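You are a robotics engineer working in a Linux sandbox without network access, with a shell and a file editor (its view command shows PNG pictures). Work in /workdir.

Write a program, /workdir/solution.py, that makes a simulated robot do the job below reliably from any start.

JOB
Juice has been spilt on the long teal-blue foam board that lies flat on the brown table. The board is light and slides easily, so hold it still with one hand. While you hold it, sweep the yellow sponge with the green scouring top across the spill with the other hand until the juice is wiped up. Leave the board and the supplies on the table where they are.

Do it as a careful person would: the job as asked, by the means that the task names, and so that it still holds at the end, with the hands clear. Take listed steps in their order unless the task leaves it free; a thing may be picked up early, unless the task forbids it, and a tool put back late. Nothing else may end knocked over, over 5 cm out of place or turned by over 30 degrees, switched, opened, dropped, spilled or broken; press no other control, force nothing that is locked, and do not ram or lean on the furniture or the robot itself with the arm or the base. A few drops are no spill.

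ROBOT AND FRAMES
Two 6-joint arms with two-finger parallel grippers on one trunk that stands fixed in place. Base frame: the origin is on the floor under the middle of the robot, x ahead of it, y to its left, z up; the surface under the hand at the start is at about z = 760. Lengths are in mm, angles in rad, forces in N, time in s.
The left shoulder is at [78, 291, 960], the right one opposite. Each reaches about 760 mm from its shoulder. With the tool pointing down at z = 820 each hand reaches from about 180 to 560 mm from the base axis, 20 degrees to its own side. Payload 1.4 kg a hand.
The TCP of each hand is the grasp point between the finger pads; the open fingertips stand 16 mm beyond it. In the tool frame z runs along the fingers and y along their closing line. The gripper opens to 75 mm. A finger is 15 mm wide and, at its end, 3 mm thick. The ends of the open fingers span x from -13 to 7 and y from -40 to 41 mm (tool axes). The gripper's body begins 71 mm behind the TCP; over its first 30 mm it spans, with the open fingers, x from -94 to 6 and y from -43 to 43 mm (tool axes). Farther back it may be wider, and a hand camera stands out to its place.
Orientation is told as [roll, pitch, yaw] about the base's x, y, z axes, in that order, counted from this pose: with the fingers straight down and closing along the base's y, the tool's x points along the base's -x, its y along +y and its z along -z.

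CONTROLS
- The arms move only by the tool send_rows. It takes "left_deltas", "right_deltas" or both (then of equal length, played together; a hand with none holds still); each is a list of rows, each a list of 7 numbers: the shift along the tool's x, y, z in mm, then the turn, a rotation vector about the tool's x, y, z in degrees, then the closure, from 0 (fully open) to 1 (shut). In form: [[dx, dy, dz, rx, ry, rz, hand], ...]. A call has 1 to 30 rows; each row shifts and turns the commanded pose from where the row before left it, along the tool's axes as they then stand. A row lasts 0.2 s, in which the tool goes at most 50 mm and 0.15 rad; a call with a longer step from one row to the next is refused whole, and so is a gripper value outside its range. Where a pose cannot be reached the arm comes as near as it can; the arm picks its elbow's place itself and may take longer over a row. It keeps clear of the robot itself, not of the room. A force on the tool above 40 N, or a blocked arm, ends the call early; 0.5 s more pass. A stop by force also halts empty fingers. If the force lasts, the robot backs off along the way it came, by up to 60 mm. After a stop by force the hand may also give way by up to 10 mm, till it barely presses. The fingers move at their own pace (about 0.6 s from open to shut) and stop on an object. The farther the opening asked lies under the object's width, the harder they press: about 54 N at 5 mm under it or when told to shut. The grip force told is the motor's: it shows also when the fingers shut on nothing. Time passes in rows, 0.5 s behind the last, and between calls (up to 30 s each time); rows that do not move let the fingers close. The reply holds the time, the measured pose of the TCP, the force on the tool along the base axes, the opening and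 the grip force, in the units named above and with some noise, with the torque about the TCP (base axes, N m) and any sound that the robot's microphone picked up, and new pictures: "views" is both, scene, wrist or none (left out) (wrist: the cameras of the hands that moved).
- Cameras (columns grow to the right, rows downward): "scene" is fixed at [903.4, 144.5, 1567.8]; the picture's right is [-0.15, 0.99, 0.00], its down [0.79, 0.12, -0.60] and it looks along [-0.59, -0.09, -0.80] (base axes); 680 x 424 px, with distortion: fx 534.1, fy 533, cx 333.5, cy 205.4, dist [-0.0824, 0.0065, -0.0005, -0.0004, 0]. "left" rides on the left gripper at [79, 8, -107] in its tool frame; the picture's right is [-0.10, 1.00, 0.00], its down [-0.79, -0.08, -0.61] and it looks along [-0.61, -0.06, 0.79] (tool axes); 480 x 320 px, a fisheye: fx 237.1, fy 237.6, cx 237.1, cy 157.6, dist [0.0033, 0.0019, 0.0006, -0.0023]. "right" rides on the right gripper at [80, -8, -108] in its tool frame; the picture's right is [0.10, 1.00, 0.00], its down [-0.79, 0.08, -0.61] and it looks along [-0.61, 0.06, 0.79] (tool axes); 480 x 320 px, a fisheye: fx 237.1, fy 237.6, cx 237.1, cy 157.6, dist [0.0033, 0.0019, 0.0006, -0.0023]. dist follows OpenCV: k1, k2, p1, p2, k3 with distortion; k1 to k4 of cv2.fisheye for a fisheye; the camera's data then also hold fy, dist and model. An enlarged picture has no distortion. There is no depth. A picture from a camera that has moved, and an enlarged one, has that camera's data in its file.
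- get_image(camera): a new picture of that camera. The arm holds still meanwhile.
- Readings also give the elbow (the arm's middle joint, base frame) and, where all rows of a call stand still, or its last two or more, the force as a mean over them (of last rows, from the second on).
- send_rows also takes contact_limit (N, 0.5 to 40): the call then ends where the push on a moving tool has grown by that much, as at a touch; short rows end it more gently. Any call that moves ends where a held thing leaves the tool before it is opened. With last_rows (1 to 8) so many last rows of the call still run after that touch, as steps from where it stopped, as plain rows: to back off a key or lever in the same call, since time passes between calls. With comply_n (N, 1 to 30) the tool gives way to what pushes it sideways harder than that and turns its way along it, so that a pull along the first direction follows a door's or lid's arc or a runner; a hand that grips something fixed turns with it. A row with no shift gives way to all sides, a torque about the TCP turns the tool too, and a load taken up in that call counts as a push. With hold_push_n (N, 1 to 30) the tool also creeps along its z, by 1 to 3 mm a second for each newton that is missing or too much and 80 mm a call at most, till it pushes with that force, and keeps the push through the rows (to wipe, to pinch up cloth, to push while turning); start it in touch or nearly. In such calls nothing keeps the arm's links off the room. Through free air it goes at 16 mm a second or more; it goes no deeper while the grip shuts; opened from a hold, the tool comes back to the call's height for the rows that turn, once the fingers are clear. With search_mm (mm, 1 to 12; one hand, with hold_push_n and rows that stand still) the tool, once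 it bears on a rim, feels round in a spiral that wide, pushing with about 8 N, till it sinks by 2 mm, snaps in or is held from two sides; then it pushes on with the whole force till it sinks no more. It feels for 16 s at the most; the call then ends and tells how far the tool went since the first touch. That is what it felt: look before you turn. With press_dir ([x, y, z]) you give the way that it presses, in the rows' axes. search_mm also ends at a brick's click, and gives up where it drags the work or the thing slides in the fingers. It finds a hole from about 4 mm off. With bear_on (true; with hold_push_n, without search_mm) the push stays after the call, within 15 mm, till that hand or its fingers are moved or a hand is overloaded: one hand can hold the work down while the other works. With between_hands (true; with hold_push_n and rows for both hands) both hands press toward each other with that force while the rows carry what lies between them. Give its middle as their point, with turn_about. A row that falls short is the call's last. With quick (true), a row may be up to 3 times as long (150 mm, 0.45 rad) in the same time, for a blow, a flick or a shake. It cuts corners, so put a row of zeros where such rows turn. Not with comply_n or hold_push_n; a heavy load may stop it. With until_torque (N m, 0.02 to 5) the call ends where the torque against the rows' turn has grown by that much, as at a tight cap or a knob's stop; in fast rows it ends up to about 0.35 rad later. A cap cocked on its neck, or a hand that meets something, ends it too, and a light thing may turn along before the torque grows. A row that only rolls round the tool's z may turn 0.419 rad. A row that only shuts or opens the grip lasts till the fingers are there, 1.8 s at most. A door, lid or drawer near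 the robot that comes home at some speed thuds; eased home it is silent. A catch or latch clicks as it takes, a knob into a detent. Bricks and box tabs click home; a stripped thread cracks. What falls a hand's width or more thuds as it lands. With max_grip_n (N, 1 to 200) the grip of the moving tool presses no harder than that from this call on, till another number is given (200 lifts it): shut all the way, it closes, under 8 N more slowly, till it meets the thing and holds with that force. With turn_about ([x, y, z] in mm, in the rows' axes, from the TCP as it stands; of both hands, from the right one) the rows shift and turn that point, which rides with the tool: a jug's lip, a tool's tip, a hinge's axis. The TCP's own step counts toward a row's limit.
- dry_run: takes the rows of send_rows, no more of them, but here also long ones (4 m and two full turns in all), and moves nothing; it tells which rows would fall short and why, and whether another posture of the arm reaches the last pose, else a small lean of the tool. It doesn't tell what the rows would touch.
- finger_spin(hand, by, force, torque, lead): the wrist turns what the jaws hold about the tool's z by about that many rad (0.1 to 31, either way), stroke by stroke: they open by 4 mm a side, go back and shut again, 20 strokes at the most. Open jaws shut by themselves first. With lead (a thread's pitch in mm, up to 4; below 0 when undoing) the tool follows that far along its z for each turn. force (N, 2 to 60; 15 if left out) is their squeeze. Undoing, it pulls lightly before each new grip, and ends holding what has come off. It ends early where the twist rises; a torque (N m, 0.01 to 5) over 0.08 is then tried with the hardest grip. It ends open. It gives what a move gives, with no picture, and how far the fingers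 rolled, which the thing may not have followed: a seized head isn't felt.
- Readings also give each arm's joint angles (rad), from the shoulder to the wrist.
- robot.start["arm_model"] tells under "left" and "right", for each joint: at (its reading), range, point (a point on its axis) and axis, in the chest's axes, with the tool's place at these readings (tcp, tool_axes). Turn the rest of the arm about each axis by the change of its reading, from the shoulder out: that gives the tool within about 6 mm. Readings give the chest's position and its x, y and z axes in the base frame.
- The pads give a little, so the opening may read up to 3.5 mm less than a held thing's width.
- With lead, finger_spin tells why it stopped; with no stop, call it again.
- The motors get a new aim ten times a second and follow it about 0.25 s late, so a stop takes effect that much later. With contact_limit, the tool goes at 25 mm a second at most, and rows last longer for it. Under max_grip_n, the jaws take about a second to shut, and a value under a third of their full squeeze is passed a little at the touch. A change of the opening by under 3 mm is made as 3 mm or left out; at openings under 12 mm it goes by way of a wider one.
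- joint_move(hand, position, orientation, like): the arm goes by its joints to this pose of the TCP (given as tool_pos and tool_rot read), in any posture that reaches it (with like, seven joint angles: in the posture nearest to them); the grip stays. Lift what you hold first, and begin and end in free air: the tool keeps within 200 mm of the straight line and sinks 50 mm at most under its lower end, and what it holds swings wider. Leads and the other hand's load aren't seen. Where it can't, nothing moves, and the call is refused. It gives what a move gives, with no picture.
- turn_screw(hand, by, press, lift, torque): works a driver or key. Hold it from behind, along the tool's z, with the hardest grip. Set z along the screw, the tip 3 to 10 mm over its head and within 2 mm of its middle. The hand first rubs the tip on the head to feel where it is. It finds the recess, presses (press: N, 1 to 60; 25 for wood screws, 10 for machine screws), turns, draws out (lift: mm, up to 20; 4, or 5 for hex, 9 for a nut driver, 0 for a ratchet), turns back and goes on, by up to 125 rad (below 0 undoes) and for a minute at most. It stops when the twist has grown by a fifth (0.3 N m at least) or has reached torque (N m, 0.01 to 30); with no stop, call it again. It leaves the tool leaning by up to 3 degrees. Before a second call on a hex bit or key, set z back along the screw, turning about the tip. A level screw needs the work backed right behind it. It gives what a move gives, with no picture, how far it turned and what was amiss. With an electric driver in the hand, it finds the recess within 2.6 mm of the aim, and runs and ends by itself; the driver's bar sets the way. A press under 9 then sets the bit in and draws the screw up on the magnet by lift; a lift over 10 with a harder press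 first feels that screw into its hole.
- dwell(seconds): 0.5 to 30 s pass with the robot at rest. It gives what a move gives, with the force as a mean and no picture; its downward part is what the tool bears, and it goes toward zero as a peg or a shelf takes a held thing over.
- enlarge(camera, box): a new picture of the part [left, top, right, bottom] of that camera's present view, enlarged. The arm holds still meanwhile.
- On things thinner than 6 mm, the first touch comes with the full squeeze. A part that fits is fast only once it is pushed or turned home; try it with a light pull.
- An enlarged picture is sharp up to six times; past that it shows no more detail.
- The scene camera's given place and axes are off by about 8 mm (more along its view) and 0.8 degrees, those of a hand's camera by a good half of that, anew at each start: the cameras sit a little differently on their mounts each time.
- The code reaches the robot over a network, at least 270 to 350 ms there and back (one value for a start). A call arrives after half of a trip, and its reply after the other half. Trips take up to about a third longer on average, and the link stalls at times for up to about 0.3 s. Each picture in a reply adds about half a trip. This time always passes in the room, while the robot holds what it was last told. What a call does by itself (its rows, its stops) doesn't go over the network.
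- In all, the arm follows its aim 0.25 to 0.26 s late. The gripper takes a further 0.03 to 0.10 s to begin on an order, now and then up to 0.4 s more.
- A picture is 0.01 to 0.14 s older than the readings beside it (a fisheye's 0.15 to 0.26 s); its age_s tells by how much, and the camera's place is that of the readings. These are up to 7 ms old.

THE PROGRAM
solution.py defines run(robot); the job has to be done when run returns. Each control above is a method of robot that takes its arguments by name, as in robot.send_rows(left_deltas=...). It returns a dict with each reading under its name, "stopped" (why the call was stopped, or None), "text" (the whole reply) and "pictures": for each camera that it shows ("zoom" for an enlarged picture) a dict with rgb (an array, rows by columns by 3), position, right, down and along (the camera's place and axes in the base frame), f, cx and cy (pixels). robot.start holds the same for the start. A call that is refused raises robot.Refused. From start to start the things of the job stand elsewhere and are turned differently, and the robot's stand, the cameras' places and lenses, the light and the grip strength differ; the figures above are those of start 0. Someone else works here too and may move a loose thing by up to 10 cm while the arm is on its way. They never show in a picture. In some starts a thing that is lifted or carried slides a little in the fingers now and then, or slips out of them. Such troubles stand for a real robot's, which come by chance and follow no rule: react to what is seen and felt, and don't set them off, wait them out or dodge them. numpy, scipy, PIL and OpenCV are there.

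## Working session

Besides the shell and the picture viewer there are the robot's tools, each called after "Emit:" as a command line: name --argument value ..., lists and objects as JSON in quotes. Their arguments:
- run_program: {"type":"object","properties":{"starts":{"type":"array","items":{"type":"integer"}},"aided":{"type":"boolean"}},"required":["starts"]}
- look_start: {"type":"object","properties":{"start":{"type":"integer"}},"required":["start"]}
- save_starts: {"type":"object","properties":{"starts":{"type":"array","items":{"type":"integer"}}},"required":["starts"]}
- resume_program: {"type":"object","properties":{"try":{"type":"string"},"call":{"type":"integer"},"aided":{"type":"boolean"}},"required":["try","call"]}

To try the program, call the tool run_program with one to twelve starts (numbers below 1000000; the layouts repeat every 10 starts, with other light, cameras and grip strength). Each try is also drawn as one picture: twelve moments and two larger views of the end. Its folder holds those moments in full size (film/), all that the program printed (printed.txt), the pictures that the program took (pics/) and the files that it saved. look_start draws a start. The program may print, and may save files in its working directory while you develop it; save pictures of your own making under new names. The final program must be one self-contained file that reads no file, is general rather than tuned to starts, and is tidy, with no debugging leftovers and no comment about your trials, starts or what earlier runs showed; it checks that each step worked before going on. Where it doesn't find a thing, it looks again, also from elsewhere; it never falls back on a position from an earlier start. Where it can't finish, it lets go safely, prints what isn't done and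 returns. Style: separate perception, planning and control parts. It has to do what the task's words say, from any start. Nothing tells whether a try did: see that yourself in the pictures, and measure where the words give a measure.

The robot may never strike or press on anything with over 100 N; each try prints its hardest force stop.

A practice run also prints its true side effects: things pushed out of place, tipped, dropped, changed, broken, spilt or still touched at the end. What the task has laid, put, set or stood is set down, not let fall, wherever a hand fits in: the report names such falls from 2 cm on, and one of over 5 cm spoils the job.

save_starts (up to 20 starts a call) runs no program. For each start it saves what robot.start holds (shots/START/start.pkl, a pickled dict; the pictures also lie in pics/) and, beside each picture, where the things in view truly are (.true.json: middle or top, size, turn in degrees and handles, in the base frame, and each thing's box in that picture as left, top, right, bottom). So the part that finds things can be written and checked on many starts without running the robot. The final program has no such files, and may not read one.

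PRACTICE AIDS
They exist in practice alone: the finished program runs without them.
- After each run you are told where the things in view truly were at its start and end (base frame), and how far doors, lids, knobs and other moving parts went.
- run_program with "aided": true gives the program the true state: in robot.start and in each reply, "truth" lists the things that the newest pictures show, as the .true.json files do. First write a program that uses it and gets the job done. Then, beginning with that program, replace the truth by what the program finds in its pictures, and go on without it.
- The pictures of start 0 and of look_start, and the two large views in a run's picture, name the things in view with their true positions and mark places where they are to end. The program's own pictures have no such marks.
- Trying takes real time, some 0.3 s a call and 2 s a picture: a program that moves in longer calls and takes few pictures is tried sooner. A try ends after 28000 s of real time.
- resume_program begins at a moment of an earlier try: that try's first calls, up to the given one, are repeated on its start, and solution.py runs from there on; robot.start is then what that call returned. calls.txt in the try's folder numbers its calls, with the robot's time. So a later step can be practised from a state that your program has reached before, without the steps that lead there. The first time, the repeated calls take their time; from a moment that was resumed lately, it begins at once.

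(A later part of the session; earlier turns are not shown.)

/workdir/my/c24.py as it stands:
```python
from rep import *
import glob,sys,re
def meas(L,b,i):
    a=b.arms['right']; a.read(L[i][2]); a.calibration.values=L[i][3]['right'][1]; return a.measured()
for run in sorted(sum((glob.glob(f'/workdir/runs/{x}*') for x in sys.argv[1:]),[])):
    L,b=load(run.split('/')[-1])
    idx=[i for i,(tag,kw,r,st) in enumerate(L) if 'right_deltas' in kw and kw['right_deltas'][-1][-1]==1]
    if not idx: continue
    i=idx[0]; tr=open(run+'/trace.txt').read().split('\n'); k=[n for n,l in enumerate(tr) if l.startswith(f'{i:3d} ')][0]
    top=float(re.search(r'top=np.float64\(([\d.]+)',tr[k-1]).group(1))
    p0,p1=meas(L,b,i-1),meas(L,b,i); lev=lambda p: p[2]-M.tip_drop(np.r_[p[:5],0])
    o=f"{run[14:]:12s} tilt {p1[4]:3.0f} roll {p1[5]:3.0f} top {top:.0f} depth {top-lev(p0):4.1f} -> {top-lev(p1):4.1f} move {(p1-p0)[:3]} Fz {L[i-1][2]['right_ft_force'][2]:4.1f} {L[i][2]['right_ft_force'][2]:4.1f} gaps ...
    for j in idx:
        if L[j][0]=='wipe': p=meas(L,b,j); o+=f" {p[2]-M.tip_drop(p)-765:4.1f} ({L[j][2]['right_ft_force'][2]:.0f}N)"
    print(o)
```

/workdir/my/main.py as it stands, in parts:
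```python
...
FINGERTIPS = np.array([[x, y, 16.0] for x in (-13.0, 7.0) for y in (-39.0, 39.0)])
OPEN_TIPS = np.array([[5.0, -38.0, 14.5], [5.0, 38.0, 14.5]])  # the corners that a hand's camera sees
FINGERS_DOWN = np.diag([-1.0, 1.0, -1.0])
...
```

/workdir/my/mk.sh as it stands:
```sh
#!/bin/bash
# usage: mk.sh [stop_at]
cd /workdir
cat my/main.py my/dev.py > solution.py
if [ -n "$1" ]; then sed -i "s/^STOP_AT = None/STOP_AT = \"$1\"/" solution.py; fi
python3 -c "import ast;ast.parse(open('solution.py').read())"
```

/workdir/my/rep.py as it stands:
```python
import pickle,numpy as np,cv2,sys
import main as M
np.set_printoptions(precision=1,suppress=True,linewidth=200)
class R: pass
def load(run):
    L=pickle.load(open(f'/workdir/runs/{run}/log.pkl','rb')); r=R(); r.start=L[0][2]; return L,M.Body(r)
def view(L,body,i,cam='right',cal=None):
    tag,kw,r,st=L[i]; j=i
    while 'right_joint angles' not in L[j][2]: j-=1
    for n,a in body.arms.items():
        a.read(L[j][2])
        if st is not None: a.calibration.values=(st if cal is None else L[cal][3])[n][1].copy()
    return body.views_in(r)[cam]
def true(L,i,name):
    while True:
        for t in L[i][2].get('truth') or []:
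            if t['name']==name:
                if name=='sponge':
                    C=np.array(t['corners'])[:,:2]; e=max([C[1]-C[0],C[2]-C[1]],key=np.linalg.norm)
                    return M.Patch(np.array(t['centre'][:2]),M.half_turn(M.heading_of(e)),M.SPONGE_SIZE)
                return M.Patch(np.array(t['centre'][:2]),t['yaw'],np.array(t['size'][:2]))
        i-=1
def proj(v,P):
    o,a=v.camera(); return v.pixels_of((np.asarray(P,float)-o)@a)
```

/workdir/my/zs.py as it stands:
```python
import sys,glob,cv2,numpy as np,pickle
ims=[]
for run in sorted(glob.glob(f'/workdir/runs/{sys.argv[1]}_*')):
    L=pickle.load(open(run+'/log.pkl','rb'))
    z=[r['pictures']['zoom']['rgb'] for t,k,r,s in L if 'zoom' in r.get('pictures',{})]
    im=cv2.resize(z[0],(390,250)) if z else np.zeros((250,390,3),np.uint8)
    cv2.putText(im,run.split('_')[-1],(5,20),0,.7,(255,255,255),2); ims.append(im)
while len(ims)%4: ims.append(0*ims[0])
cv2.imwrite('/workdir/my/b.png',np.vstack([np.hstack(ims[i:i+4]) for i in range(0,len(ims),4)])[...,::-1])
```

```bash
cd /workdir; cat my/dev.py; echo ------; cat my/c27.py; echo ------; cat my/c28.py; ls; ls runs* 2>/dev/null | head -30
```

```text
# ============================ development wrapper ============================
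import pickle, traceback, sys, time as _time
np.set_printoptions(precision=1, suppress=True, linewidth=200)
_LOG = []
_T = open("trace.txt", "w")
def _p(*a):
    print(*a, file=_T); _T.flush()
class _Stop(BaseException):
    pass
class _Spy:
    def __init__(s, robot):
        s._r = robot; s.start = robot.start; s.Refused = robot.Refused; s.job = None; s.n = 0
        _LOG.append(("start", {}, robot.start, None))
        s.loose = None
        x = [t["centre"][0] for t in robot.start.get("truth") or [] if t["name"] == "sponge"]
        if LOOSE and x and x[0] < 600:
            s.loose = 4 + int(abs(robot.start["right_tool_pos"][0]) * 10) % 125
            _p("set loose at row", s.loose)
    def __getattr__(s, name):
        f = getattr(s._r, name)
        def call(**kw):
            tag = "/".join(fr.name for fr in traceback.extract_stack()[:-1] if hasattr(Job, fr.name) and fr.name != "do")
            rows = kw.get("right_deltas") or []
            if s.loose is not None and rows and rows[-1][-1] == 1 and "max_grip_n" not in kw:
                s.loose -= len(rows)
            if s.loose is not None and s.loose <= 0:
                f(**dict(kw, right_deltas=rows[:len(rows) + s.loose])); s.loose = None
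                f(right_deltas=[[0.0] * 7] * 4 + [[0, 0, -18.0, 0, 0, 0, 0]] * 3 + [[0.0] * 6 + [1]] * 6)
                r = dict(s._r.dwell(seconds=1.5), stopped="test: set loose")
            else:
                r = f(**kw)
            s.n += 1
            st = None
            if s.job is not None:
                st = {n: (a.pose.copy(), a.calibration.values.copy(), a.command) for n, a in s.job.body.arms.items()}
            _LOG.append((tag, kw, r, st))
            if name == "send_rows":
                for n, a in s.job.body.arms.items():
                    if n + "_deltas" in kw:
                        j = a.joints; a.joints = np.array(r[f"{n}_joint angles"])[a.kinematics.moving]; m = a.measured(); a.joints = j
                        _p(f"{s.n:3d} {r['clock']:6.1f} {tag:28s} {n[0]} n{len(kw[n+'_deltas']):2d} goal{a.pose} meas{m} F{np.array(r[n+'_ft_force'])} gap {r[n+'_finger_gap']} gf {r[n+'_grip_force']} hold {r.get('left_still pressing with')} {r['stopped'] or ''}")
            return r
        return call
def _trace(name):
    f = globals()[name]
    def g(*a, **k):
        t = _time.process_time(); r = f(*a, **k)
        _p(f"      {name} ({_time.process_time()-t:.1f}s) -> {r}".replace("array", ""))
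        return r
    globals()[name] = g
for _n in ("find_board", "find_spill", "find_sponge", "plan_trip", "find_fingertips"):
    _trace(_n)
def _zoom(spy, cam, view, P, w):
    o, ax = view.camera(); u, v = view.pixels_of((np.r_[P, BOARD_Z] - o) @ ax); H, W = view.colours.shape[:2]
    spy.enlarge(camera=cam, box=[int(max(0, u - w)), int(max(0, v - w * .62)), int(min(W, u + w)), int(min(H, v + w * .62))])
STOP_AT = None
LOOSE = False
def run(robot):
    spy = _Spy(robot)
    job = spy.job = Job(spy)
    if STOP_AT:
        def stop(*a, **k): raise _Stop()
        setattr(job, STOP_AT, stop)
    try:
        try:
            job.do()
            print("The juice is wiped up and the sponge is back in its place.")
        except GiveUp as reason:
            print(f"Not done: {reason}.")
        if job.spot is not None:
            _zoom(spy, "right", job.table_views[-1], job.spot.centre, 110)
            _zoom(spy, "scene", job.survey_views[[v.joints is None for v in job.survey_views].index(True)], job.spot.centre, 70)
        job.clear_hands()
    except _Stop:
        pass
    except Exception:
        traceback.print_exc(file=sys.stdout)
    pickle.dump(_LOG, open("log.pkl", "wb"))
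------
from rep import *
import glob,sys,main_v4 as O
for run in sorted(sum((glob.glob(f'/workdir/runs/{x}*') for x in sys.argv[1:]),[])):
    o=[]
    for mod in (O,M):
        L,_=load(run.split('/')[-1]); r=R(); r.start=L[0][2]; b=mod.Body(r)
        mod.find_board(list(b.views_in(L[0][2]).values()))
        for a in b.arms.values(): a.read(L[1][2])
        B=mod.find_board(list(b.views_in(L[1][2]).values()))
        for a in b.arms.values(): a.read(L[3][2])
        h=b.arms['left'].measured(); hz=h[2]-mod.tip_drop(h)-765
        i=[i for i,l in enumerate(L) if 'max_grip_n' in l[1]]
        if not i: continue
        i=i[0]-1
        for a in b.arms.values(): a.read(L[i][2])
        S=true(L,0,'sponge'); sp,w=mod.find_sponge(b.views_in(L[i][2])['right'],B,mod.Sponge(S.centre,S.heading,S.size)); p=b.arms['right'].measured()
        d=sp.top-p[2]+mod.tip_drop(np.r_[p[:5],0])
        o.append([hz,sp.top,d,np.linalg.norm(sp.centre-S.centre),L[i+1][2]['right_finger_gap']])
    if o: print(f'{run[14:]:12s}',np.array(o[0]),np.array(o[1])); sys.__dict__.setdefault('D',[]).append(o)
D=np.array(sys.D); np.set_printoptions(precision=2); print(D.mean(0),'\n',D.std(0)); print([np.corrcoef(D[:,k,2],D[:,k,4])[0,1] for k in (0,1)])
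------
from rep import *
import glob,sys
D={'left':[],'right':[]}
for run in sorted(sum((glob.glob(f'/workdir/runs/{x}*') for x in sys.argv[1:]),[])):
    L,b=load(run.split('/')[-1])
    for a in b.arms.values(): a.read(L[1][2])
    for c in D:
        v=b.views_in(L[1][2])[c]; px=M.find_fingertips(v)
        if px is None: print(run,c,'none'); continue
        d=px-v.open_fingertips(); D[c].append(np.r_[d.mean(0),d[1]-d[0]])
np.set_printoptions(precision=2)
for c in D: print(c,len(D[c]),np.mean(D[c],0),np.std(D[c],0))
my
pics
runs
shots
solution.py
start0
002_start0
003_start2
004_start2
005_start0
005_start1
006_start0
007_start0
007_start1
007_start3
007_start5
007_start6
007_start9
008_start0
008_start10
008_start11
008_start12
008_start13
008_start14
008_start15
008_start16
008_start17
008_start18
008_start19
008_start7
009_start10
009_start20
009_start21
009_start22
009_start23
009_start24
```

```bash
cd /workdir; export OMP_NUM_THREADS=1; sed -i 's/OPEN_TIPS = np.array(\[\[5.0, -38.0, 14.5\], \[5.0, 38.0, 14.5\]\])/OPEN_TIPS = np.array([[5.0, -39.3, 14.5], [5.0, 39.3, 14.5]])/' my/main.py; grep -n "^OPEN_TIPS" my/main.py; cd my; (time python3 c28.py 008 009 011) 2>&1 | tail -12; (time python3 c27.py 008 009 011) 2>&1 | tail -50
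```

```text
27:OPEN_TIPS = np.array([[5.0, -39.3, 14.5], [5.0, 39.3, 14.5]])  # the corners that a hand's camera sees
left 36 [-1.55 -2.71  0.4  -0.11] [3.67 4.67 4.35 1.02]
right 36 [-0.16 -0.07 -0.16  0.07] [4.38 4.84 4.77 0.66]

real	0m3.094s
user	0m1.567s
sys	0m0.575s
008_start0   [  6.3 797.9  22.7   7.   31.5] [  1.4 798.7  24.4   3.5  31.5]
008_start11  [ -1.2 790.   23.    8.5  36.3] [  0.3 790.9  25.9  10.2  36.3]
008_start12  [  7.5 795.3  25.1  11.4  38.9] [  6.2 793.7  30.9   4.9  38.9]
008_start13  [ -1.2 792.8  17.2   3.7  31. ] [  0.6 792.   20.    4.8  31. ]
008_start14  [  3.7 794.2  21.4   7.2  33.1] [  2.6 794.7  22.9   6.2  33.1]
008_start15  [ -2.2 794.4  21.5   4.6  29. ] [ -1.  794.   18.6   2.4  29. ]
008_start16  [  2.9 793.2  19.9   5.4  27. ] [  1.8 793.   16.1   6.9  27. ]
008_start17  [ -6.1 791.1  18.    2.   34. ] [ -1.4 792.6  21.    2.2  34. ]
008_start18  [ -5.2 793.6  20.1   8.7  31.5] [ -2.9 794.   19.3   9.7  31.5]
008_start19  [ -6.5 795.8  22.3   5.6  33.3] [ -3.  794.9  25.2   5.   33.3]
008_start7   [  1.7 793.4  19.3  11.2  35.9] [ -1.1 791.8  21.8   4.3  35.9]
009_start10  [ -1.9 798.5  21.5   2.4  31.9] [ -0.8 796.3  19.8   0.4  31.9]
009_start20  [ -3.9 792.8  21.5   7.3  29.2] [ -0.7 796.4  20.8   1.3  29.2]
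009_start21  [ -0.7 792.7  22.6  12.7  30.2] [ -0.6 790.9  18.6  12.3  30.2]
009_start22  [ 10.2 795.7  20.3  15.1  31. ] [  4.5 795.   18.8  10.6  31. ]
009_start23  [ -1.5 793.8  24.    6.4  34.8] [  0.8 792.4  23.6   7.3  34.8]
009_start24  [  0.3 795.6  22.3   6.2  27.9] [  1.4 796.1  18.6   3.8  27.9]
009_start25  [ -2.2 791.3  21.7  11.   27.6] [ -0.4 791.2  16.2   9.5  27.6]
009_start26  [  0.9 791.3  21.8   5.3  34.6] [  1.1 790.9  22.8   3.4  34.6]
009_start27  [ -1.6 789.2  21.6   3.4  35.9] [ -2.4 791.6  23.3   1.8  35.9]
009_start28  [ -3.1 788.3  23.    5.5  31.3] [ -3.4 792.   19.    6.8  31.3]
009_start29  [ -4.5 797.3  23.2   7.3  30. ] [ -3.7 795.7  20.5   6.2  30. ]
009_start34  [  2.7 792.8  20.4  12.   27.5] [  3.7 797.1  20.8   8.2  27.5]
011_start11  [ -1.1 790.   23.4   7.4  36.3] [  0.7 790.7  25.7   8.3  36.3]
011_start12  [  7.5 795.4  21.6  11.1  38.2] [  6.  794.   27.    5.4  38.2]
011_start13  [ -1.5 793.7  22.3   3.4  35.5] [  0.5 793.   25.3   5.3  35.5]
011_start24  [  0.2 795.3  20.9   6.6  25.4] [  1.6 795.7  17.    4.   25.4]
011_start30  [ -0.9 792.5  21.4   6.6  34.2] [ -0.1 794.5  23.1   5.2  34.2]
011_start34  [  2.4 792.7  21.4  12.8  30.7] [  3.2 796.9  21.8   8.5  30.7]
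011_start39  [ -4.5 793.6  23.2   4.6  34.6] [ -2.8 793.5  25.6   5.1  34.6]
011_start44  [  5.3 794.8  22.4   5.   30.6] [  3.5 795.4  20.3   5.9  30.6]
011_start5   [  0.5 791.   21.5   4.3  38.1] [ -1.3 791.8  22.6   4.2  38.1]
011_start6   [  5.2 796.4  19.   12.2  33.8] [  2.4 793.9  19.7   4.9  33.8]
011_start7   [  1.3 793.6  21.2  11.5  37.6] [ -1.5 791.8  23.9   4.4  37.6]
011_start8   [ -0.5 796.   18.4  14.   36. ] [ -2.5 795.3  23.4   9.2  36. ]
[[  0.23 793.61  21.46   7.69  32.7 ]
 [  0.37 793.78  21.83   5.78  32.7 ]] 
 [[3.96 2.37 1.66 3.49 3.49]
 [2.53 2.06 3.22 2.77 3.49]]
[np.float64(0.16710401525808752), np.float64(0.8191446900724192)]

real	0m46.427s
user	0m46.551s
sys	0m0.865s
```

```bash
cd /workdir; export OMP_NUM_THREADS=1; nproc; (time python3 my/fake.py 0 1 2 3 4 5 6 7 8 9) 2>&1 | tail -50
```

```text
1
    look [ 430.  -86. 1015.    2.   25.    0.]
    Plan(take=Grip(flip=0.0, tilt=42, roll=9, behind=22.5, depth=21.5), wipe_heading=np.float64(35.68297989673812), leave=Grip(flip=0.0, tilt=42, roll=9, behind=22.5, depth=21.5))
The juice is wiped up and the sponge is back in its place.
0 t65 calls20 pics15 passes4/6.0 back1/-0 clear(21, 'obst0 ball10 right call10') arms100 trunk(1, 'r', 14, 16) ['grip [-29.  -2.] -0 z29', 'release -3']
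    look [ 339. -213. 1015.  -14.   25.    0.]
    Plan(take=Grip(flip=0.0, tilt=34, roll=-9, behind=8.5, depth=21.5), wipe_heading=np.float64(46.617153533157925), leave=Grip(flip=0.0, tilt=34, roll=-9, behind=8.5, depth=21.5))
The juice is wiped up and the sponge is back in its place.
1 t69 calls20 pics15 passes4/6.0 back1/1 clear(26, 'obst4 ball2 right call18') arms71 trunk(10, 'r', 1, 16) ['grip [-13.   1.] 0 z31', 'release -3']
    look [ 375. -135. 1015.   -2.   25.    0.]
    Plan(take=Grip(flip=0.0, tilt=34, roll=0, behind=8.5, depth=21.5), wipe_heading=np.float64(46.403730794100156), leave=Grip(flip=0.0, tilt=34, roll=0, behind=8.5, depth=21.5))
The juice is wiped up and the sponge is back in its place.
2 t72 calls20 pics15 passes4/6.0 back1/0 clear(67, 'obst0 sponge call15') arms73 trunk(7, 'r', 5, 16) ['grip [-14.  -2.] -0 z37', 'release -3']
    look [ 358. -252. 1015.    9.   25.    0.]
    Plan(take=Grip(flip=0.0, tilt=30, roll=0, behind=7.5, depth=21.5), wipe_heading=np.float64(41.68434781959753), leave=Grip(flip=0.0, tilt=30, roll=0, behind=7.5, depth=21.5))
The juice is wiped up and the sponge is back in its place.
3 t79 calls23 pics18 passes6/6.0 back2/0 clear(29, 'obst4 ball4 right call21') arms66 trunk(10, 'r', 5, 16) ['grip [-11.  -4.] 0 z36', 'release -3']
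    look [ 451.  -47. 1015.    6.   25.    0.]
    Plan(take=Grip(flip=0.0, tilt=42, roll=9, behind=22.5, depth=21.5), wipe_heading=np.float64(41.268095176167186), leave=Grip(flip=0.0, tilt=42, roll=9, behind=22.5, depth=21.5))
The juice is wiped up and the sponge is back in its place.
4 t66 calls20 pics15 passes6/6.0 back1/-0 clear(17, 'obst0 ball10 right call17') arms93 trunk(25, 'l', 1, 5) ['grip [-27.  -2.] 0 z32', 'release -3']
    look [ 392. -137. 1015.   -3.   25.    0.]
    Plan(take=Grip(flip=0.0, tilt=30, roll=0, behind=7.5, depth=21.5), wipe_heading=np.float64(37.45866609157024), leave=Grip(flip=0.0, tilt=30, roll=0, behind=7.5, depth=21.5))
The juice is wiped up and the sponge is back in its place.
5 t66 calls20 pics15 passes4/6.0 back1/0 clear(36, 'obst4 ball11 right call18') arms68 trunk(16, 'r', 5, 16) ['grip [-10.   0.] -0 z35', 'release -3']
    look [ 372. -197.  965.   -9.   25.    0.]
    Plan(take=Grip(flip=0.0, tilt=38, roll=0, behind=9.5, depth=21.5), wipe_heading=np.float64(51.84075808980362), leave=Grip(flip=0.0, tilt=38, roll=0, behind=9.5, depth=21.5))
The juice is wiped up and the sponge is back in its place.
6 t78 calls21 pics15 passes4/5.9 back2/1 clear(9, 'obst4 ball4 right call5') arms79 trunk(7, 'r', 14, 16) ['grip [-13.  -2.] -0 z28', 'release -3']
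    look [ 320. -248. 1015.   11.   25.    0.]
    Plan(take=Grip(flip=0.0, tilt=24, roll=-5, behind=6.0, depth=21.5), wipe_heading=np.float64(42.45860422495487), leave=Grip(flip=0.0, tilt=24, roll=-5, behind=6.0, depth=21.5))
The juice is wiped up and the sponge is back in its place.
7 t65 calls20 pics15 passes4/5.9 back1/0 clear(29, 'obst4 ball2 right call18') arms54 trunk(-12, 'r', 1, 5) ['grip [-5.  5.] -0 z33', 'release -3']
    look [ 391.  -99. 1015.    2.   25.    0.]
    Plan(take=Grip(flip=0.0, tilt=30, roll=0, behind=7.5, depth=21.5), wipe_heading=np.float64(42.07030838517437), leave=Grip(flip=0.0, tilt=30, roll=0, behind=7.5, depth=21.5))
The juice is wiped up and the sponge is back in its place.
8 t63 calls20 pics15 passes4/6.0 back1/0 clear(58, 'obst0 sponge call12') arms65 trunk(23, 'r', 5, 16) ['grip [-12.   1.] -0 z35', 'release -3']
    look [ 473.  -82. 1015.    0.   25.    0.]
    Plan(take=Grip(flip=0.0, tilt=42, roll=9, behind=22.5, depth=21.5), wipe_heading=np.float64(32.95331398742888), leave=Grip(flip=0.0, tilt=42, roll=9, behind=22.5, depth=21.5))
The juice is wiped up and the sponge is back in its place.
9 t65 calls20 pics15 passes4/6.0 back0/0 clear(19, 'obst0 ball10 right call17') arms82 trunk(1, 'l', 1, 11) ['grip [-29.   0.] -0 z27', 'release -3']

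real	1m44.221s
user	1m41.436s
sys	0m2.938s
```

```bash
cd /workdir; cp my/main.py my/main_v5.py; bash my/mk.sh; grep -n "^LOOSE\|^STOP_AT" solution.py
```

```text
1175:STOP_AT = None
1176:LOOSE = False
```

Emit:
run_program --starts '[100,101,102,103,104,105,106,107,108,109,114,116]'

```text
start 100: the program ran to its end; ended at 76 s after 25 calls; force stops 0; side effects: none; picture: runs/012_start100/film.png
truly, at the start (base frame, mm): teal foam board middle [371.0, 86.0, 762.0], turned 83.0 degrees; sponge middle [607.0, -74.0, 776.0]; dish soap bottle middle [615.0, 35.0, 889.0], turned 68.0 degrees; masking tape roll middle [530.0, -475.0, 1039.0], turned 90.0 degrees; tall brown box middle [540.0, -470.0, 887.0], turned 80.0 degrees; paper plate pack middle [350.0, -545.0, 895.0], turned 90.0 degrees; dish soap bottle middle [650.0, 155.0, 889.0], turned 70.0 degrees; dish soap bottle middle [625.0, 255.0, 889.0], turned 62.0 degrees
truly, at the end (base frame, mm): teal foam board middle [372.0, 87.0, 762.0], turned 83.0 degrees; sponge middle [607.0, -71.0, 776.0]; dish soap bottle middle [625.0, 255.0, 889.0], turned 62.0 degrees; dish soap bottle middle [615.0, 35.0, 889.0], turned 68.0 degrees; dish soap bottle middle [650.0, 155.0, 889.0], turned 70.0 degrees; chalk box middle [618.0, 459.0, 950.0], turned 70.0 degrees; dish soap bottle middle [695.0, 325.0, 889.0], turned 65.0 degrees; chalk box middle [625.0, 485.0, 999.0], turned 74.0 degrees; tissue case middle [635.0, 505.0, 842.0], turned 70.0 degrees; staple box middle [625.0, 490.0, 1045.0], turned 74.0 degrees; chalk box middle [652.0, 551.0, 950.0], turned 70.0 degrees; crayon multipack middle [760.0, -5.0, 817.0], turned 84.0 degrees; pencil box middle [732.0, -242.0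, 830.0], turned 87.0 degrees; tall brown box middle [540.0, -470.0, 887.0], turned 80.0 degrees
The juice is wiped up and the sponge is back in its place.

start 101: the program ran to its end; ended at 76 s after 22 calls; force stops 0; side effects: none; picture: runs/012_start101/film.png
truly, at the start (base frame, mm): teal foam board middle [320.0, 150.0, 762.0], turned 90.0 degrees; sponge middle [509.0, -257.0, 776.0]; dish soap bottle middle [565.0, 85.0, 889.0], turned 68.0 degrees; dish soap bottle middle [600.0, 205.0, 889.0], turned 70.0 degrees; dish soap bottle middle [575.0, 305.0, 889.0], turned 62.0 degrees; tall brown box middle [490.0, -420.0, 887.0], turned 80.0 degrees; masking tape roll middle [480.0, -425.0, 1039.0], turned 90.0 degrees; pencil box middle [682.0, -192.0, 830.0], turned 87.0 degrees; paper plate pack middle [300.0, -495.0, 895.0], turned 90.0 degrees; dish soap bottle middle [645.0, 375.0, 889.0], turned 65.0 degrees; chalk box middle [568.0, 509.0, 950.0], turned 70.0 degrees; crayon multipack middle [710.0, 45.0, 817.0], turned 84.0 degrees; pencil box middle [761.0, -196.0, 830.0], turned 87.0 degrees; white card divider middle [750.0, -299.0, 842.0], turned 87.0 degrees; chalk box middle [575.0, 535.0, 999.0], turned 74.0 degrees; staple box middle [575.0, 540.0, 1045.0], turned 74.0 degrees
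truly, at the end (base frame, mm): teal foam board middle [321.0, 153.0, 762.0], turned 90.0 degrees; sponge middle [507.0, -258.0, 776.0]; dish soap bottle middle [565.0, 85.0, 889.0], turned 68.0 degrees; dish soap bottle middle [575.0, 305.0, 889.0], turned 62.0 degrees; dish soap bottle middle [600.0, 205.0, 889.0], turned 70.0 degrees; chalk box middle [568.0, 509.0, 950.0], turned 70.0 degrees; dish soap bottle middle [645.0, 375.0, 889.0], turned 65.0 degrees; chalk box middle [575.0, 535.0, 999.0], turned 74.0 degrees; tissue case middle [585.0, 555.0, 842.0], turned 70.0 degrees; staple box middle [575.0, 540.0, 1045.0], turned 74.0 degrees; crayon multipack middle [710.0, 45.0, 817.0], turned 84.0 degrees; chalk box middle [602.0, 601.0, 950.0], turned 70.0 degrees; pencil box middle [682.0, -192.0, 830.0], turned 87.0 degrees
truly, parts that move: lavender stick box right flap turns from -88 (shut) to 60 (open) degrees: 12 at the start, 12 to 12 on the way, 12 at the end
The juice is wiped up and the sponge is back in its place.

start 102: the program ran to its end; ended at 87 s after 27 calls; force stops 0; side effects: none; picture: runs/012_start102/film.png
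truly, at the start (base frame, mm): teal foam board middle [370.0, 200.0, 762.0], turned 90.0 degrees; sponge middle [554.0, -139.0, 776.0]; dish soap bottle middle [615.0, 135.0, 889.0], turned 68.0 degrees; dish soap bottle middle [650.0, 255.0, 889.0], turned 70.0 degrees; masking tape roll middle [530.0, -375.0, 1039.0], turned 90.0 degrees; paper plate pack middle [350.0, -445.0, 895.0], turned 90.0 degrees; dish soap bottle middle [625.0, 355.0, 889.0], turned 62.0 degrees; tall brown box middle [540.0, -370.0, 887.0], turned 80.0 degrees; dish soap bottle middle [695.0, 425.0, 889.0], turned 65.0 degrees
truly, at the end (base frame, mm): teal foam board middle [372.0, 202.0, 762.0], turned 90.0 degrees; sponge middle [552.0, -138.0, 776.0]; dish soap bottle middle [615.0, 135.0, 889.0], turned 68.0 degrees; dish soap bottle middle [625.0, 355.0, 889.0], turned 62.0 degrees; chalk box middle [618.0, 559.0, 950.0], turned 70.0 degrees; dish soap bottle middle [650.0, 255.0, 889.0], turned 70.0 degrees; dish soap bottle middle [695.0, 425.0, 889.0], turned 65.0 degrees; chalk box middle [625.0, 585.0, 999.0], turned 74.0 degrees; tissue case middle [635.0, 605.0, 842.0], turned 70.0 degrees; staple box middle [625.0, 590.0, 1045.0], turned 74.0 degrees; crayon multipack middle [760.0, 95.0, 817.0], turned 84.0 degrees; chalk box middle [652.0, 651.0, 950.0], turned 70.0 degrees; pencil box middle [732.0, -142.0, 830.0], turned 87.0 degrees
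truly, parts that move: lavender stick box right flap turns from -88 (shut) to 60 (open) degrees: 12 at the start, 12 to 12 on the way, 12 at the end
The juice is wiped up and the sponge is back in its place.

start 103: the program ran to its end; ended at 84 s after 23 calls; force stops 0; side effects: none; picture: runs/012_start103/film.png
truly, at the start (base frame, mm): teal foam board middle [370.0, 150.0, 762.0], turned 90.0 degrees; sponge middle [523.0, -231.0, 776.0]; masking tape roll middle [530.0, -425.0, 1039.0], turned 90.0 degrees; tall brown box middle [540.0, -420.0, 887.0], turned 80.0 degrees; paper plate pack middle [350.0, -495.0, 895.0], turned 90.0 degrees; dish soap bottle middle [615.0, 85.0, 889.0], turned 68.0 degrees; dish soap bottle middle [650.0, 205.0, 889.0], turned 70.0 degrees; dish soap bottle middle [625.0, 305.0, 889.0], turned 62.0 degrees; pencil box middle [732.0, -192.0, 830.0], turned 87.0 degrees
truly, at the end (base frame, mm): teal foam board middle [371.0, 152.0, 762.0], turned 90.0 degrees; sponge middle [524.0, -226.0, 776.0]; dish soap bottle middle [615.0, 85.0, 889.0], turned 68.0 degrees; dish soap bottle middle [625.0, 305.0, 889.0], turned 62.0 degrees; dish soap bottle middle [650.0, 205.0, 889.0], turned 70.0 degrees; chalk box middle [618.0, 509.0, 950.0], turned 70.0 degrees; dish soap bottle middle [695.0, 375.0, 889.0], turned 65.0 degrees; chalk box middle [625.0, 535.0, 999.0], turned 74.0 degrees; tissue case middle [635.0, 555.0, 842.0], turned 70.0 degrees; staple box middle [625.0, 540.0, 1045.0], turned 74.0 degrees; crayon multipack middle [760.0, 45.0, 817.0], turned 84.0 degrees; chalk box middle [652.0, 601.0, 950.0], turned 70.0 degrees; pencil box middle [732.0, -192.0, 830.0], turned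 87.0 degrees
truly, parts that move: lavender stick box right flap turns from -88 (shut) to 60 (open) degrees: 12 at the start, 12 to 12 on the way, 12 at the end
The juice is wiped up and the sponge is back in its place.

start 104: the program ran to its end; ended at 79 s after 24 calls; force stops 0; side effects: none; picture: runs/012_start104/film.png
truly, at the start (base frame, mm): teal foam board middle [370.0, 150.0, 762.0], turned 90.0 degrees; sponge middle [624.0, -29.0, 776.0]; dish soap bottle middle [625.0, 305.0, 889.0], turned 62.0 degrees; dish soap bottle middle [650.0, 205.0, 889.0], turned 70.0 degrees; dish soap bottle middle [615.0, 85.0, 889.0], turned 68.0 degrees; chalk box middle [618.0, 509.0, 950.0], turned 70.0 degrees; dish soap bottle middle [695.0, 375.0, 889.0], turned 65.0 degrees; tall brown box middle [540.0, -420.0, 887.0], turned 80.0 degrees; chalk box middle [625.0, 535.0, 999.0], turned 74.0 degrees; masking tape roll middle [530.0, -425.0, 1039.0], turned 90.0 degrees; paper plate pack middle [350.0, -495.0, 895.0], turned 90.0 degrees; staple box middle [625.0, 540.0, 1045.0], turned 74.0 degrees; tissue case middle [635.0, 555.0, 842.0], turned 70.0 degrees; pencil box middle [732.0, -192.0, 830.0], turned 87.0 degrees
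truly, at the end (base frame, mm): teal foam board middle [371.0, 151.0, 762.0], turned 90.0 degrees; sponge middle [617.0, -27.0, 776.0]; dish soap bottle middle [615.0, 85.0, 889.0], turned 68.0 degrees; dish soap bottle middle [625.0, 305.0, 889.0], turned 62.0 degrees; dish soap bottle middle [650.0, 205.0, 889.0], turned 70.0 degrees; chalk box middle [618.0, 509.0, 950.0], turned 70.0 degrees; dish soap bottle middle [695.0, 375.0, 889.0], turned 65.0 degrees; chalk box middle [625.0, 535.0, 999.0], turned 74.0 degrees; tissue case middle [635.0, 555.0, 842.0], turned 70.0 degrees; staple box middle [625.0, 540.0, 1045.0], turned 74.0 degrees; crayon multipack middle [760.0, 45.0, 817.0], turned 84.0 degrees; chalk box middle [652.0, 601.0, 950.0], turned 70.0 degrees; pencil box middle [732.0, -192.0, 830.0], turned 87.0 degrees
The juice is wiped up and the sponge is back in its place.

start 105: the program ran to its end; ended at 82 s after 25 calls; force stops 0; side effects: none; picture: runs/012_start105/film.png
truly, at the start (base frame, mm): teal foam board middle [370.0, 100.0, 762.0], turned 90.0 degrees; sponge middle [572.0, -150.0, 776.0]; dish soap bottle middle [615.0, 35.0, 889.0], turned 68.0 degrees; dish soap bottle middle [650.0, 155.0, 889.0], turned 70.0 degrees; dish soap bottle middle [625.0, 255.0, 889.0], turned 62.0 degrees; masking tape roll middle [530.0, -475.0, 1039.0], turned 90.0 degrees; tall brown box middle [540.0, -470.0, 887.0], turned 80.0 degrees; paper plate pack middle [350.0, -545.0, 895.0], turned 90.0 degrees; dish soap bottle middle [695.0, 325.0, 889.0], turned 65.0 degrees
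truly, at the end (base frame, mm): teal foam board middle [372.0, 103.0, 762.0], turned 90.0 degrees; sponge middle [573.0, -147.0, 776.0]; dish soap bottle middle [615.0, 35.0, 889.0], turned 68.0 degrees; dish soap bottle middle [625.0, 255.0, 889.0], turned 62.0 degrees; dish soap bottle middle [650.0, 155.0, 889.0], turned 70.0 degrees; chalk box middle [618.0, 459.0, 950.0], turned 70.0 degrees; dish soap bottle middle [695.0, 325.0, 889.0], turned 65.0 degrees; chalk box middle [625.0, 485.0, 999.0], turned 74.0 degrees; tissue case middle [635.0, 505.0, 842.0], turned 70.0 degrees; staple box middle [625.0, 490.0, 1045.0], turned 74.0 degrees; chalk box middle [652.0, 551.0, 950.0], turned 70.0 degrees; crayon multipack middle [760.0, -5.0, 817.0], turned 84.0 degrees; pencil box middle [732.0, -242.0, 830.0], turned 87.0 degrees
The juice is wiped up and the sponge is back in its place.

start 106: the program ran to its end; ended at 85 s after 25 calls; force stops 0; side effects: none; picture: runs/012_start106/film.png
truly, at the start (base frame, mm): teal foam board middle [311.0, 216.0, 762.0], turned 89.0 degrees; sponge middle [487.0, -205.0, 776.0]; dish soap bottle middle [565.0, 135.0, 889.0], turned 68.0 degrees; dish soap bottle middle [600.0, 255.0, 889.0], turned 70.0 degrees; dish soap bottle middle [575.0, 355.0, 889.0], turned 62.0 degrees; tall brown box middle [490.0, -370.0, 887.0], turned 80.0 degrees; masking tape roll middle [480.0, -375.0, 1039.0], turned 90.0 degrees; paper plate pack middle [300.0, -445.0, 895.0], turned 90.0 degrees; pencil box middle [682.0, -142.0, 830.0], turned 87.0 degrees; dish soap bottle middle [645.0, 425.0, 889.0], turned 65.0 degrees; crayon multipack middle [710.0, 95.0, 817.0], turned 84.0 degrees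; chalk box middle [568.0, 559.0, 950.0], turned 70.0 degrees
truly, at the end (base frame, mm): teal foam board middle [311.0, 217.0, 762.0], turned 89.0 degrees; sponge middle [490.0, -204.0, 776.0]; dish soap bottle middle [565.0, 135.0, 889.0], turned 68.0 degrees; dish soap bottle middle [575.0, 355.0, 889.0], turned 62.0 degrees; chalk box middle [568.0, 559.0, 950.0], turned 70.0 degrees; dish soap bottle middle [600.0, 255.0, 889.0], turned 70.0 degrees; dish soap bottle middle [645.0, 425.0, 889.0], turned 65.0 degrees; chalk box middle [575.0, 585.0, 999.0], turned 74.0 degrees; tissue case middle [585.0, 605.0, 842.0], turned 70.0 degrees; staple box middle [575.0, 590.0, 1045.0], turned 74.0 degrees; chalk box middle [602.0, 651.0, 950.0], turned 70.0 degrees; crayon multipack middle [710.0, 95.0, 817.0], turned 84.0 degrees; pencil box middle [682.0, -142.0, 830.0], turned 87.0 degrees
The juice is wiped up and the sponge is back in its place.

start 107: the program ran to its end; ended at 72 s after 23 calls; force stops 0; side effects: none; picture: runs/012_start107/film.png
truly, at the start (base frame, mm): teal foam board middle [370.0, 150.0, 762.0], turned 90.0 degrees; sponge middle [497.0, -220.0, 776.0]; dish soap bottle middle [615.0, 85.0, 889.0], turned 68.0 degrees; dish soap bottle middle [650.0, 205.0, 889.0], turned 70.0 degrees; dish soap bottle middle [625.0, 305.0, 889.0], turned 62.0 degrees; tall brown box middle [540.0, -420.0, 887.0], turned 80.0 degrees; paper plate pack middle [350.0, -495.0, 895.0], turned 90.0 degrees; masking tape roll middle [530.0, -425.0, 1039.0], turned 90.0 degrees; pencil box middle [732.0, -192.0, 830.0], turned 87.0 degrees
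truly, at the end (base frame, mm): teal foam board middle [371.0, 151.0, 762.0], turned 90.0 degrees; sponge middle [493.0, -222.0, 776.0]; dish soap bottle middle [615.0, 85.0, 889.0], turned 68.0 degrees; dish soap bottle middle [625.0, 305.0, 889.0], turned 62.0 degrees; dish soap bottle middle [650.0, 205.0, 889.0], turned 70.0 degrees; chalk box middle [618.0, 509.0, 950.0], turned 70.0 degrees; dish soap bottle middle [695.0, 375.0, 889.0], turned 65.0 degrees; chalk box middle [625.0, 535.0, 999.0], turned 74.0 degrees; tissue case middle [635.0, 555.0, 842.0], turned 70.0 degrees; staple box middle [625.0, 540.0, 1045.0], turned 74.0 degrees; crayon multipack middle [760.0, 45.0, 817.0], turned 84.0 degrees; chalk box middle [652.0, 601.0, 950.0], turned 70.0 degrees; pencil box middle [732.0, -192.0, 830.0], turned 87.0 degrees
truly, parts that move: lavender stick box right flap turns from -88 (shut) to 60 (open) degrees: 12 at the start, 12 to 12 on the way, 12 at the end
The juice is wiped up and the sponge is back in its place.

start 108: the program ran to its end; ended at 71 s after 23 calls; force stops 0; side effects: none; picture: runs/012_start108/film.png
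truly, at the start (base frame, mm): teal foam board middle [370.0, 150.0, 762.0], turned 90.0 degrees; sponge middle [568.0, -98.0, 776.0]; dish soap bottle middle [615.0, 85.0, 889.0], turned 68.0 degrees; dish soap bottle middle [625.0, 305.0, 889.0], turned 62.0 degrees; dish soap bottle middle [650.0, 205.0, 889.0], turned 70.0 degrees; masking tape roll middle [530.0, -425.0, 1039.0], turned 90.0 degrees; paper plate pack middle [350.0, -495.0, 895.0], turned 90.0 degrees; tall brown box middle [540.0, -420.0, 887.0], turned 80.0 degrees; dish soap bottle middle [695.0, 375.0, 889.0], turned 65.0 degrees; chalk box middle [618.0, 509.0, 950.0], turned 70.0 degrees; chalk box middle [625.0, 535.0, 999.0], turned 74.0 degrees
truly, at the end (base frame, mm): teal foam board middle [371.0, 149.0, 762.0], turned 90.0 degrees; sponge middle [565.0, -98.0, 776.0]; dish soap bottle middle [625.0, 305.0, 889.0], turned 62.0 degrees; dish soap bottle middle [615.0, 85.0, 889.0], turned 68.0 degrees; dish soap bottle middle [650.0, 205.0, 889.0], turned 70.0 degrees; chalk box middle [618.0, 509.0, 950.0], turned 70.0 degrees; dish soap bottle middle [695.0, 375.0, 889.0], turned 65.0 degrees; chalk box middle [625.0, 535.0, 999.0], turned 74.0 degrees; tissue case middle [635.0, 555.0, 842.0], turned 70.0 degrees; staple box middle [625.0, 540.0, 1045.0], turned 74.0 degrees; crayon multipack middle [760.0, 45.0, 817.0], turned 84.0 degrees; chalk box middle [652.0, 601.0, 950.0], turned 70.0 degrees; pencil box middle [732.0, -192.0, 830.0], turned 87.0 degrees
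The juice is wiped up and the sponge is back in its place.

start 109: the program ran to its end; ended at 71 s after 22 calls; force stops 0; side effects: none; picture: runs/012_start109/film.png
truly, at the start (base frame, mm): teal foam board middle [420.0, 100.0, 762.0], turned 90.0 degrees; sponge middle [650.0, -76.0, 776.0]; dish soap bottle middle [665.0, 35.0, 889.0], turned 68.0 degrees; dish soap bottle middle [675.0, 255.0, 889.0], turned 62.0 degrees; paper plate pack middle [400.0, -545.0, 895.0], turned 90.0 degrees; dish soap bottle middle [700.0, 155.0, 889.0], turned 70.0 degrees; tall brown box middle [590.0, -470.0, 887.0], turned 80.0 degrees
truly, at the end (base frame, mm): teal foam board middle [421.0, 101.0, 762.0], turned 90.0 degrees; sponge middle [646.0, -77.0, 776.0]; dish soap bottle middle [665.0, 35.0, 889.0], turned 68.0 degrees; dish soap bottle middle [675.0, 255.0, 889.0], turned 62.0 degrees; dish soap bottle middle [700.0, 155.0, 889.0], turned 70.0 degrees; chalk box middle [668.0, 459.0, 950.0], turned 70.0 degrees; dish soap bottle middle [745.0, 325.0, 889.0], turned 65.0 degrees; chalk box middle [675.0, 485.0, 999.0], turned 74.0 degrees; tissue case middle [685.0, 505.0, 842.0], turned 70.0 degrees; staple box middle [675.0, 490.0, 1045.0], turned 74.0 degrees; chalk box middle [702.0, 551.0, 950.0], turned 70.0 degrees; crayon multipack middle [810.0, -5.0, 817.0], turned 84.0 degrees; pencil box middle [782.0, -242.0, 830.0], turned 87.0 degrees
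The juice is wiped up and the sponge is back in its place.

start 114: the program ran to its end; ended at 73 s after 23 calls; force stops 0; side effects: none; picture: runs/012_start114/film.png
truly, at the start (base frame, mm): teal foam board middle [370.0, 150.0, 762.0], turned 90.0 degrees; sponge middle [624.0, -29.0, 776.0]; dish soap bottle middle [625.0, 305.0, 889.0], turned 62.0 degrees; dish soap bottle middle [650.0, 205.0, 889.0], turned 70.0 degrees; dish soap bottle middle [615.0, 85.0, 889.0], turned 68.0 degrees; dish soap bottle middle [695.0, 375.0, 889.0], turned 65.0 degrees; chalk box middle [618.0, 509.0, 950.0], turned 70.0 degrees; tall brown box middle [540.0, -420.0, 887.0], turned 80.0 degrees; chalk box middle [625.0, 535.0, 999.0], turned 74.0 degrees; masking tape roll middle [530.0, -425.0, 1039.0], turned 90.0 degrees; paper plate pack middle [350.0, -495.0, 895.0], turned 90.0 degrees; staple box middle [625.0, 540.0, 1045.0], turned 74.0 degrees; tissue case middle [635.0, 555.0, 842.0], turned 70.0 degrees; pencil box middle [732.0, -192.0, 830.0], turned 87.0 degrees
truly, at the end (base frame, mm): teal foam board middle [371.0, 152.0, 762.0], turned 90.0 degrees; sponge middle [621.0, -24.0, 776.0]; dish soap bottle middle [615.0, 85.0, 889.0], turned 68.0 degrees; dish soap bottle middle [625.0, 305.0, 889.0], turned 62.0 degrees; dish soap bottle middle [650.0, 205.0, 889.0], turned 70.0 degrees; chalk box middle [618.0, 509.0, 950.0], turned 70.0 degrees; dish soap bottle middle [695.0, 375.0, 889.0], turned 65.0 degrees; tissue case middle [635.0, 555.0, 842.0], turned 70.0 degrees; chalk box middle [625.0, 535.0, 999.0], turned 74.0 degrees; staple box middle [625.0, 540.0, 1045.0], turned 74.0 degrees; crayon multipack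 middle [760.0, 45.0, 817.0], turned 84.0 degrees; chalk box middle [652.0, 601.0, 950.0], turned 70.0 degrees; pencil box middle [732.0, -192.0, 830.0], turned 87.0 degrees
The juice is wiped up and the sponge is back in its place.

start 116: the program ran to its end; ended at 93 s after 27 calls; force stops 0; side effects: none; picture: runs/012_start116/film.png
truly, at the start (base frame, mm): teal foam board middle [311.0, 216.0, 762.0], turned 89.0 degrees; sponge middle [487.0, -205.0, 776.0]; dish soap bottle middle [565.0, 135.0, 889.0], turned 68.0 degrees; dish soap bottle middle [600.0, 255.0, 889.0], turned 70.0 degrees; dish soap bottle middle [575.0, 355.0, 889.0], turned 62.0 degrees; tall brown box middle [490.0, -370.0, 887.0], turned 80.0 degrees; masking tape roll middle [480.0, -375.0, 1039.0], turned 90.0 degrees; paper plate pack middle [300.0, -445.0, 895.0], turned 90.0 degrees; pencil box middle [682.0, -142.0, 830.0], turned 87.0 degrees; dish soap bottle middle [645.0, 425.0, 889.0], turned 65.0 degrees; chalk box middle [568.0, 559.0, 950.0], turned 70.0 degrees; crayon multipack middle [710.0, 95.0, 817.0], turned 84.0 degrees; chalk box middle [575.0, 585.0, 999.0], turned 74.0 degrees
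truly, at the end (base frame, mm): teal foam board middle [311.0, 217.0, 762.0], turned 89.0 degrees; sponge middle [488.0, -202.0, 776.0]; dish soap bottle middle [565.0, 135.0, 889.0], turned 68.0 degrees; dish soap bottle middle [575.0, 355.0, 889.0], turned 62.0 degrees; chalk box middle [568.0, 559.0, 950.0], turned 70.0 degrees; dish soap bottle middle [600.0, 255.0, 889.0], turned 70.0 degrees; dish soap bottle middle [645.0, 425.0, 889.0], turned 65.0 degrees; chalk box middle [575.0, 585.0, 999.0], turned 74.0 degrees; tissue case middle [585.0, 605.0, 842.0], turned 70.0 degrees; staple box middle [575.0, 590.0, 1045.0], turned 74.0 degrees; chalk box middle [602.0, 651.0, 950.0], turned 70.0 degrees; crayon multipack middle [710.0, 95.0, 817.0], turned 84.0 degrees; pencil box middle [682.0, -142.0, 830.0], turned 87.0 degrees
truly, parts that move: lavender stick box right flap turns from -88 (shut) to 60 (open) degrees: 12 at the start, 12 to 12 on the way, 12 at the end
The juice is wiped up and the sponge is back in its place.
```

```bash
cd /workdir; export OMP_NUM_THREADS=1; python3 my/zs.py 012; cd my; python3 c24.py 012
```

```text
012_start100 tilt  42 roll  10 top 796 depth 23.7 -> 20.0 move [3.8 1.6 3.6] Fz  0.9  1.6 gaps 34 31 | wipe tips 15.5 (1N)  3.8 (12N) 13.1 (2N)
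012_start101 tilt  34 roll  -5 top 792 depth 24.4 -> 22.4 move [3.5 0.1 2. ] Fz  0.3  3.2 gaps 34 33 | wipe tips  9.8 (2N)  7.6 (6N)  9.5 (2N)
012_start102 tilt  34 roll   1 top 793 depth 22.5 -> 21.5 move [3.8 0.  1. ] Fz  1.0  2.9 gaps 34 30 | wipe tips 12.2 (2N)  9.3 (6N) 12.1 (1N)
012_start103 tilt  34 roll   0 top 793 depth 20.9 -> 21.7 move [ 0.7 -1.3 -0.8] Fz  1.5  1.7 gaps 35 30 | wipe tips 11.7 (3N)  9.6 (6N) 12.7 (1N)
012_start104 tilt  43 roll   5 top 796 depth 20.9 -> 17.7 move [2.6 0.5 3.2] Fz  2.1  1.9 gaps 32 32 | wipe tips 14.7 (1N) 12.6 (5N) 15.2 (2N)
012_start105 tilt  31 roll  -1 top 792 depth 15.4 -> 15.0 move [1.4 1.2 0.4] Fz  2.1  3.1 gaps 29 40 | wipe tips  1.6 (2N) -2.3 (9N)  1.2 (2N)
012_start106 tilt  38 roll  -0 top 792 depth 23.3 -> 22.5 move [ 0.8 -1.   0.8] Fz  1.1  1.5 gaps 36 33 | wipe tips  9.2 (1N)  2.8 (10N)  8.9 (1N)
012_start107 tilt  24 roll  -6 top 792 depth 23.7 -> 22.7 move [ 4.  -0.1  1. ] Fz  1.8  1.5 gaps 36 32 | wipe tips 11.3 (4N)  5.2 (9N) 10.6 (2N)
012_start108 tilt  30 roll  -0 top 793 depth 21.6 -> 20.4 move [1.5 1.9 1.2] Fz  1.3  1.8 gaps 34 31 | wipe tips 10.6 (2N)  5.5 (6N)  9.4 (2N)
012_start109 tilt  43 roll   9 top 794 depth 21.4 -> 18.2 move [2.2 0.4 3.1] Fz  0.4  1.7 gaps 33 30 | wipe tips 14.8 (-1N)  6.5 (10N) 12.2 (2N)
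012_start114 tilt  42 roll   9 top 795 depth 23.8 -> 18.3 move [3.5 1.4 5.4] Fz  1.2  1.5 gaps 33 32 | wipe tips 14.5 (1N) 11.8 (6N) 14.7 (1N)
012_start116 tilt  38 roll  -1 top 791 depth 22.6 -> 22.6 move [ 1.3 -0.3 -0. ] Fz  1.4  2.3 gaps 35 32 | wipe tips 10.0 (1N)  3.8 (9N) 10.1 (0N)
```

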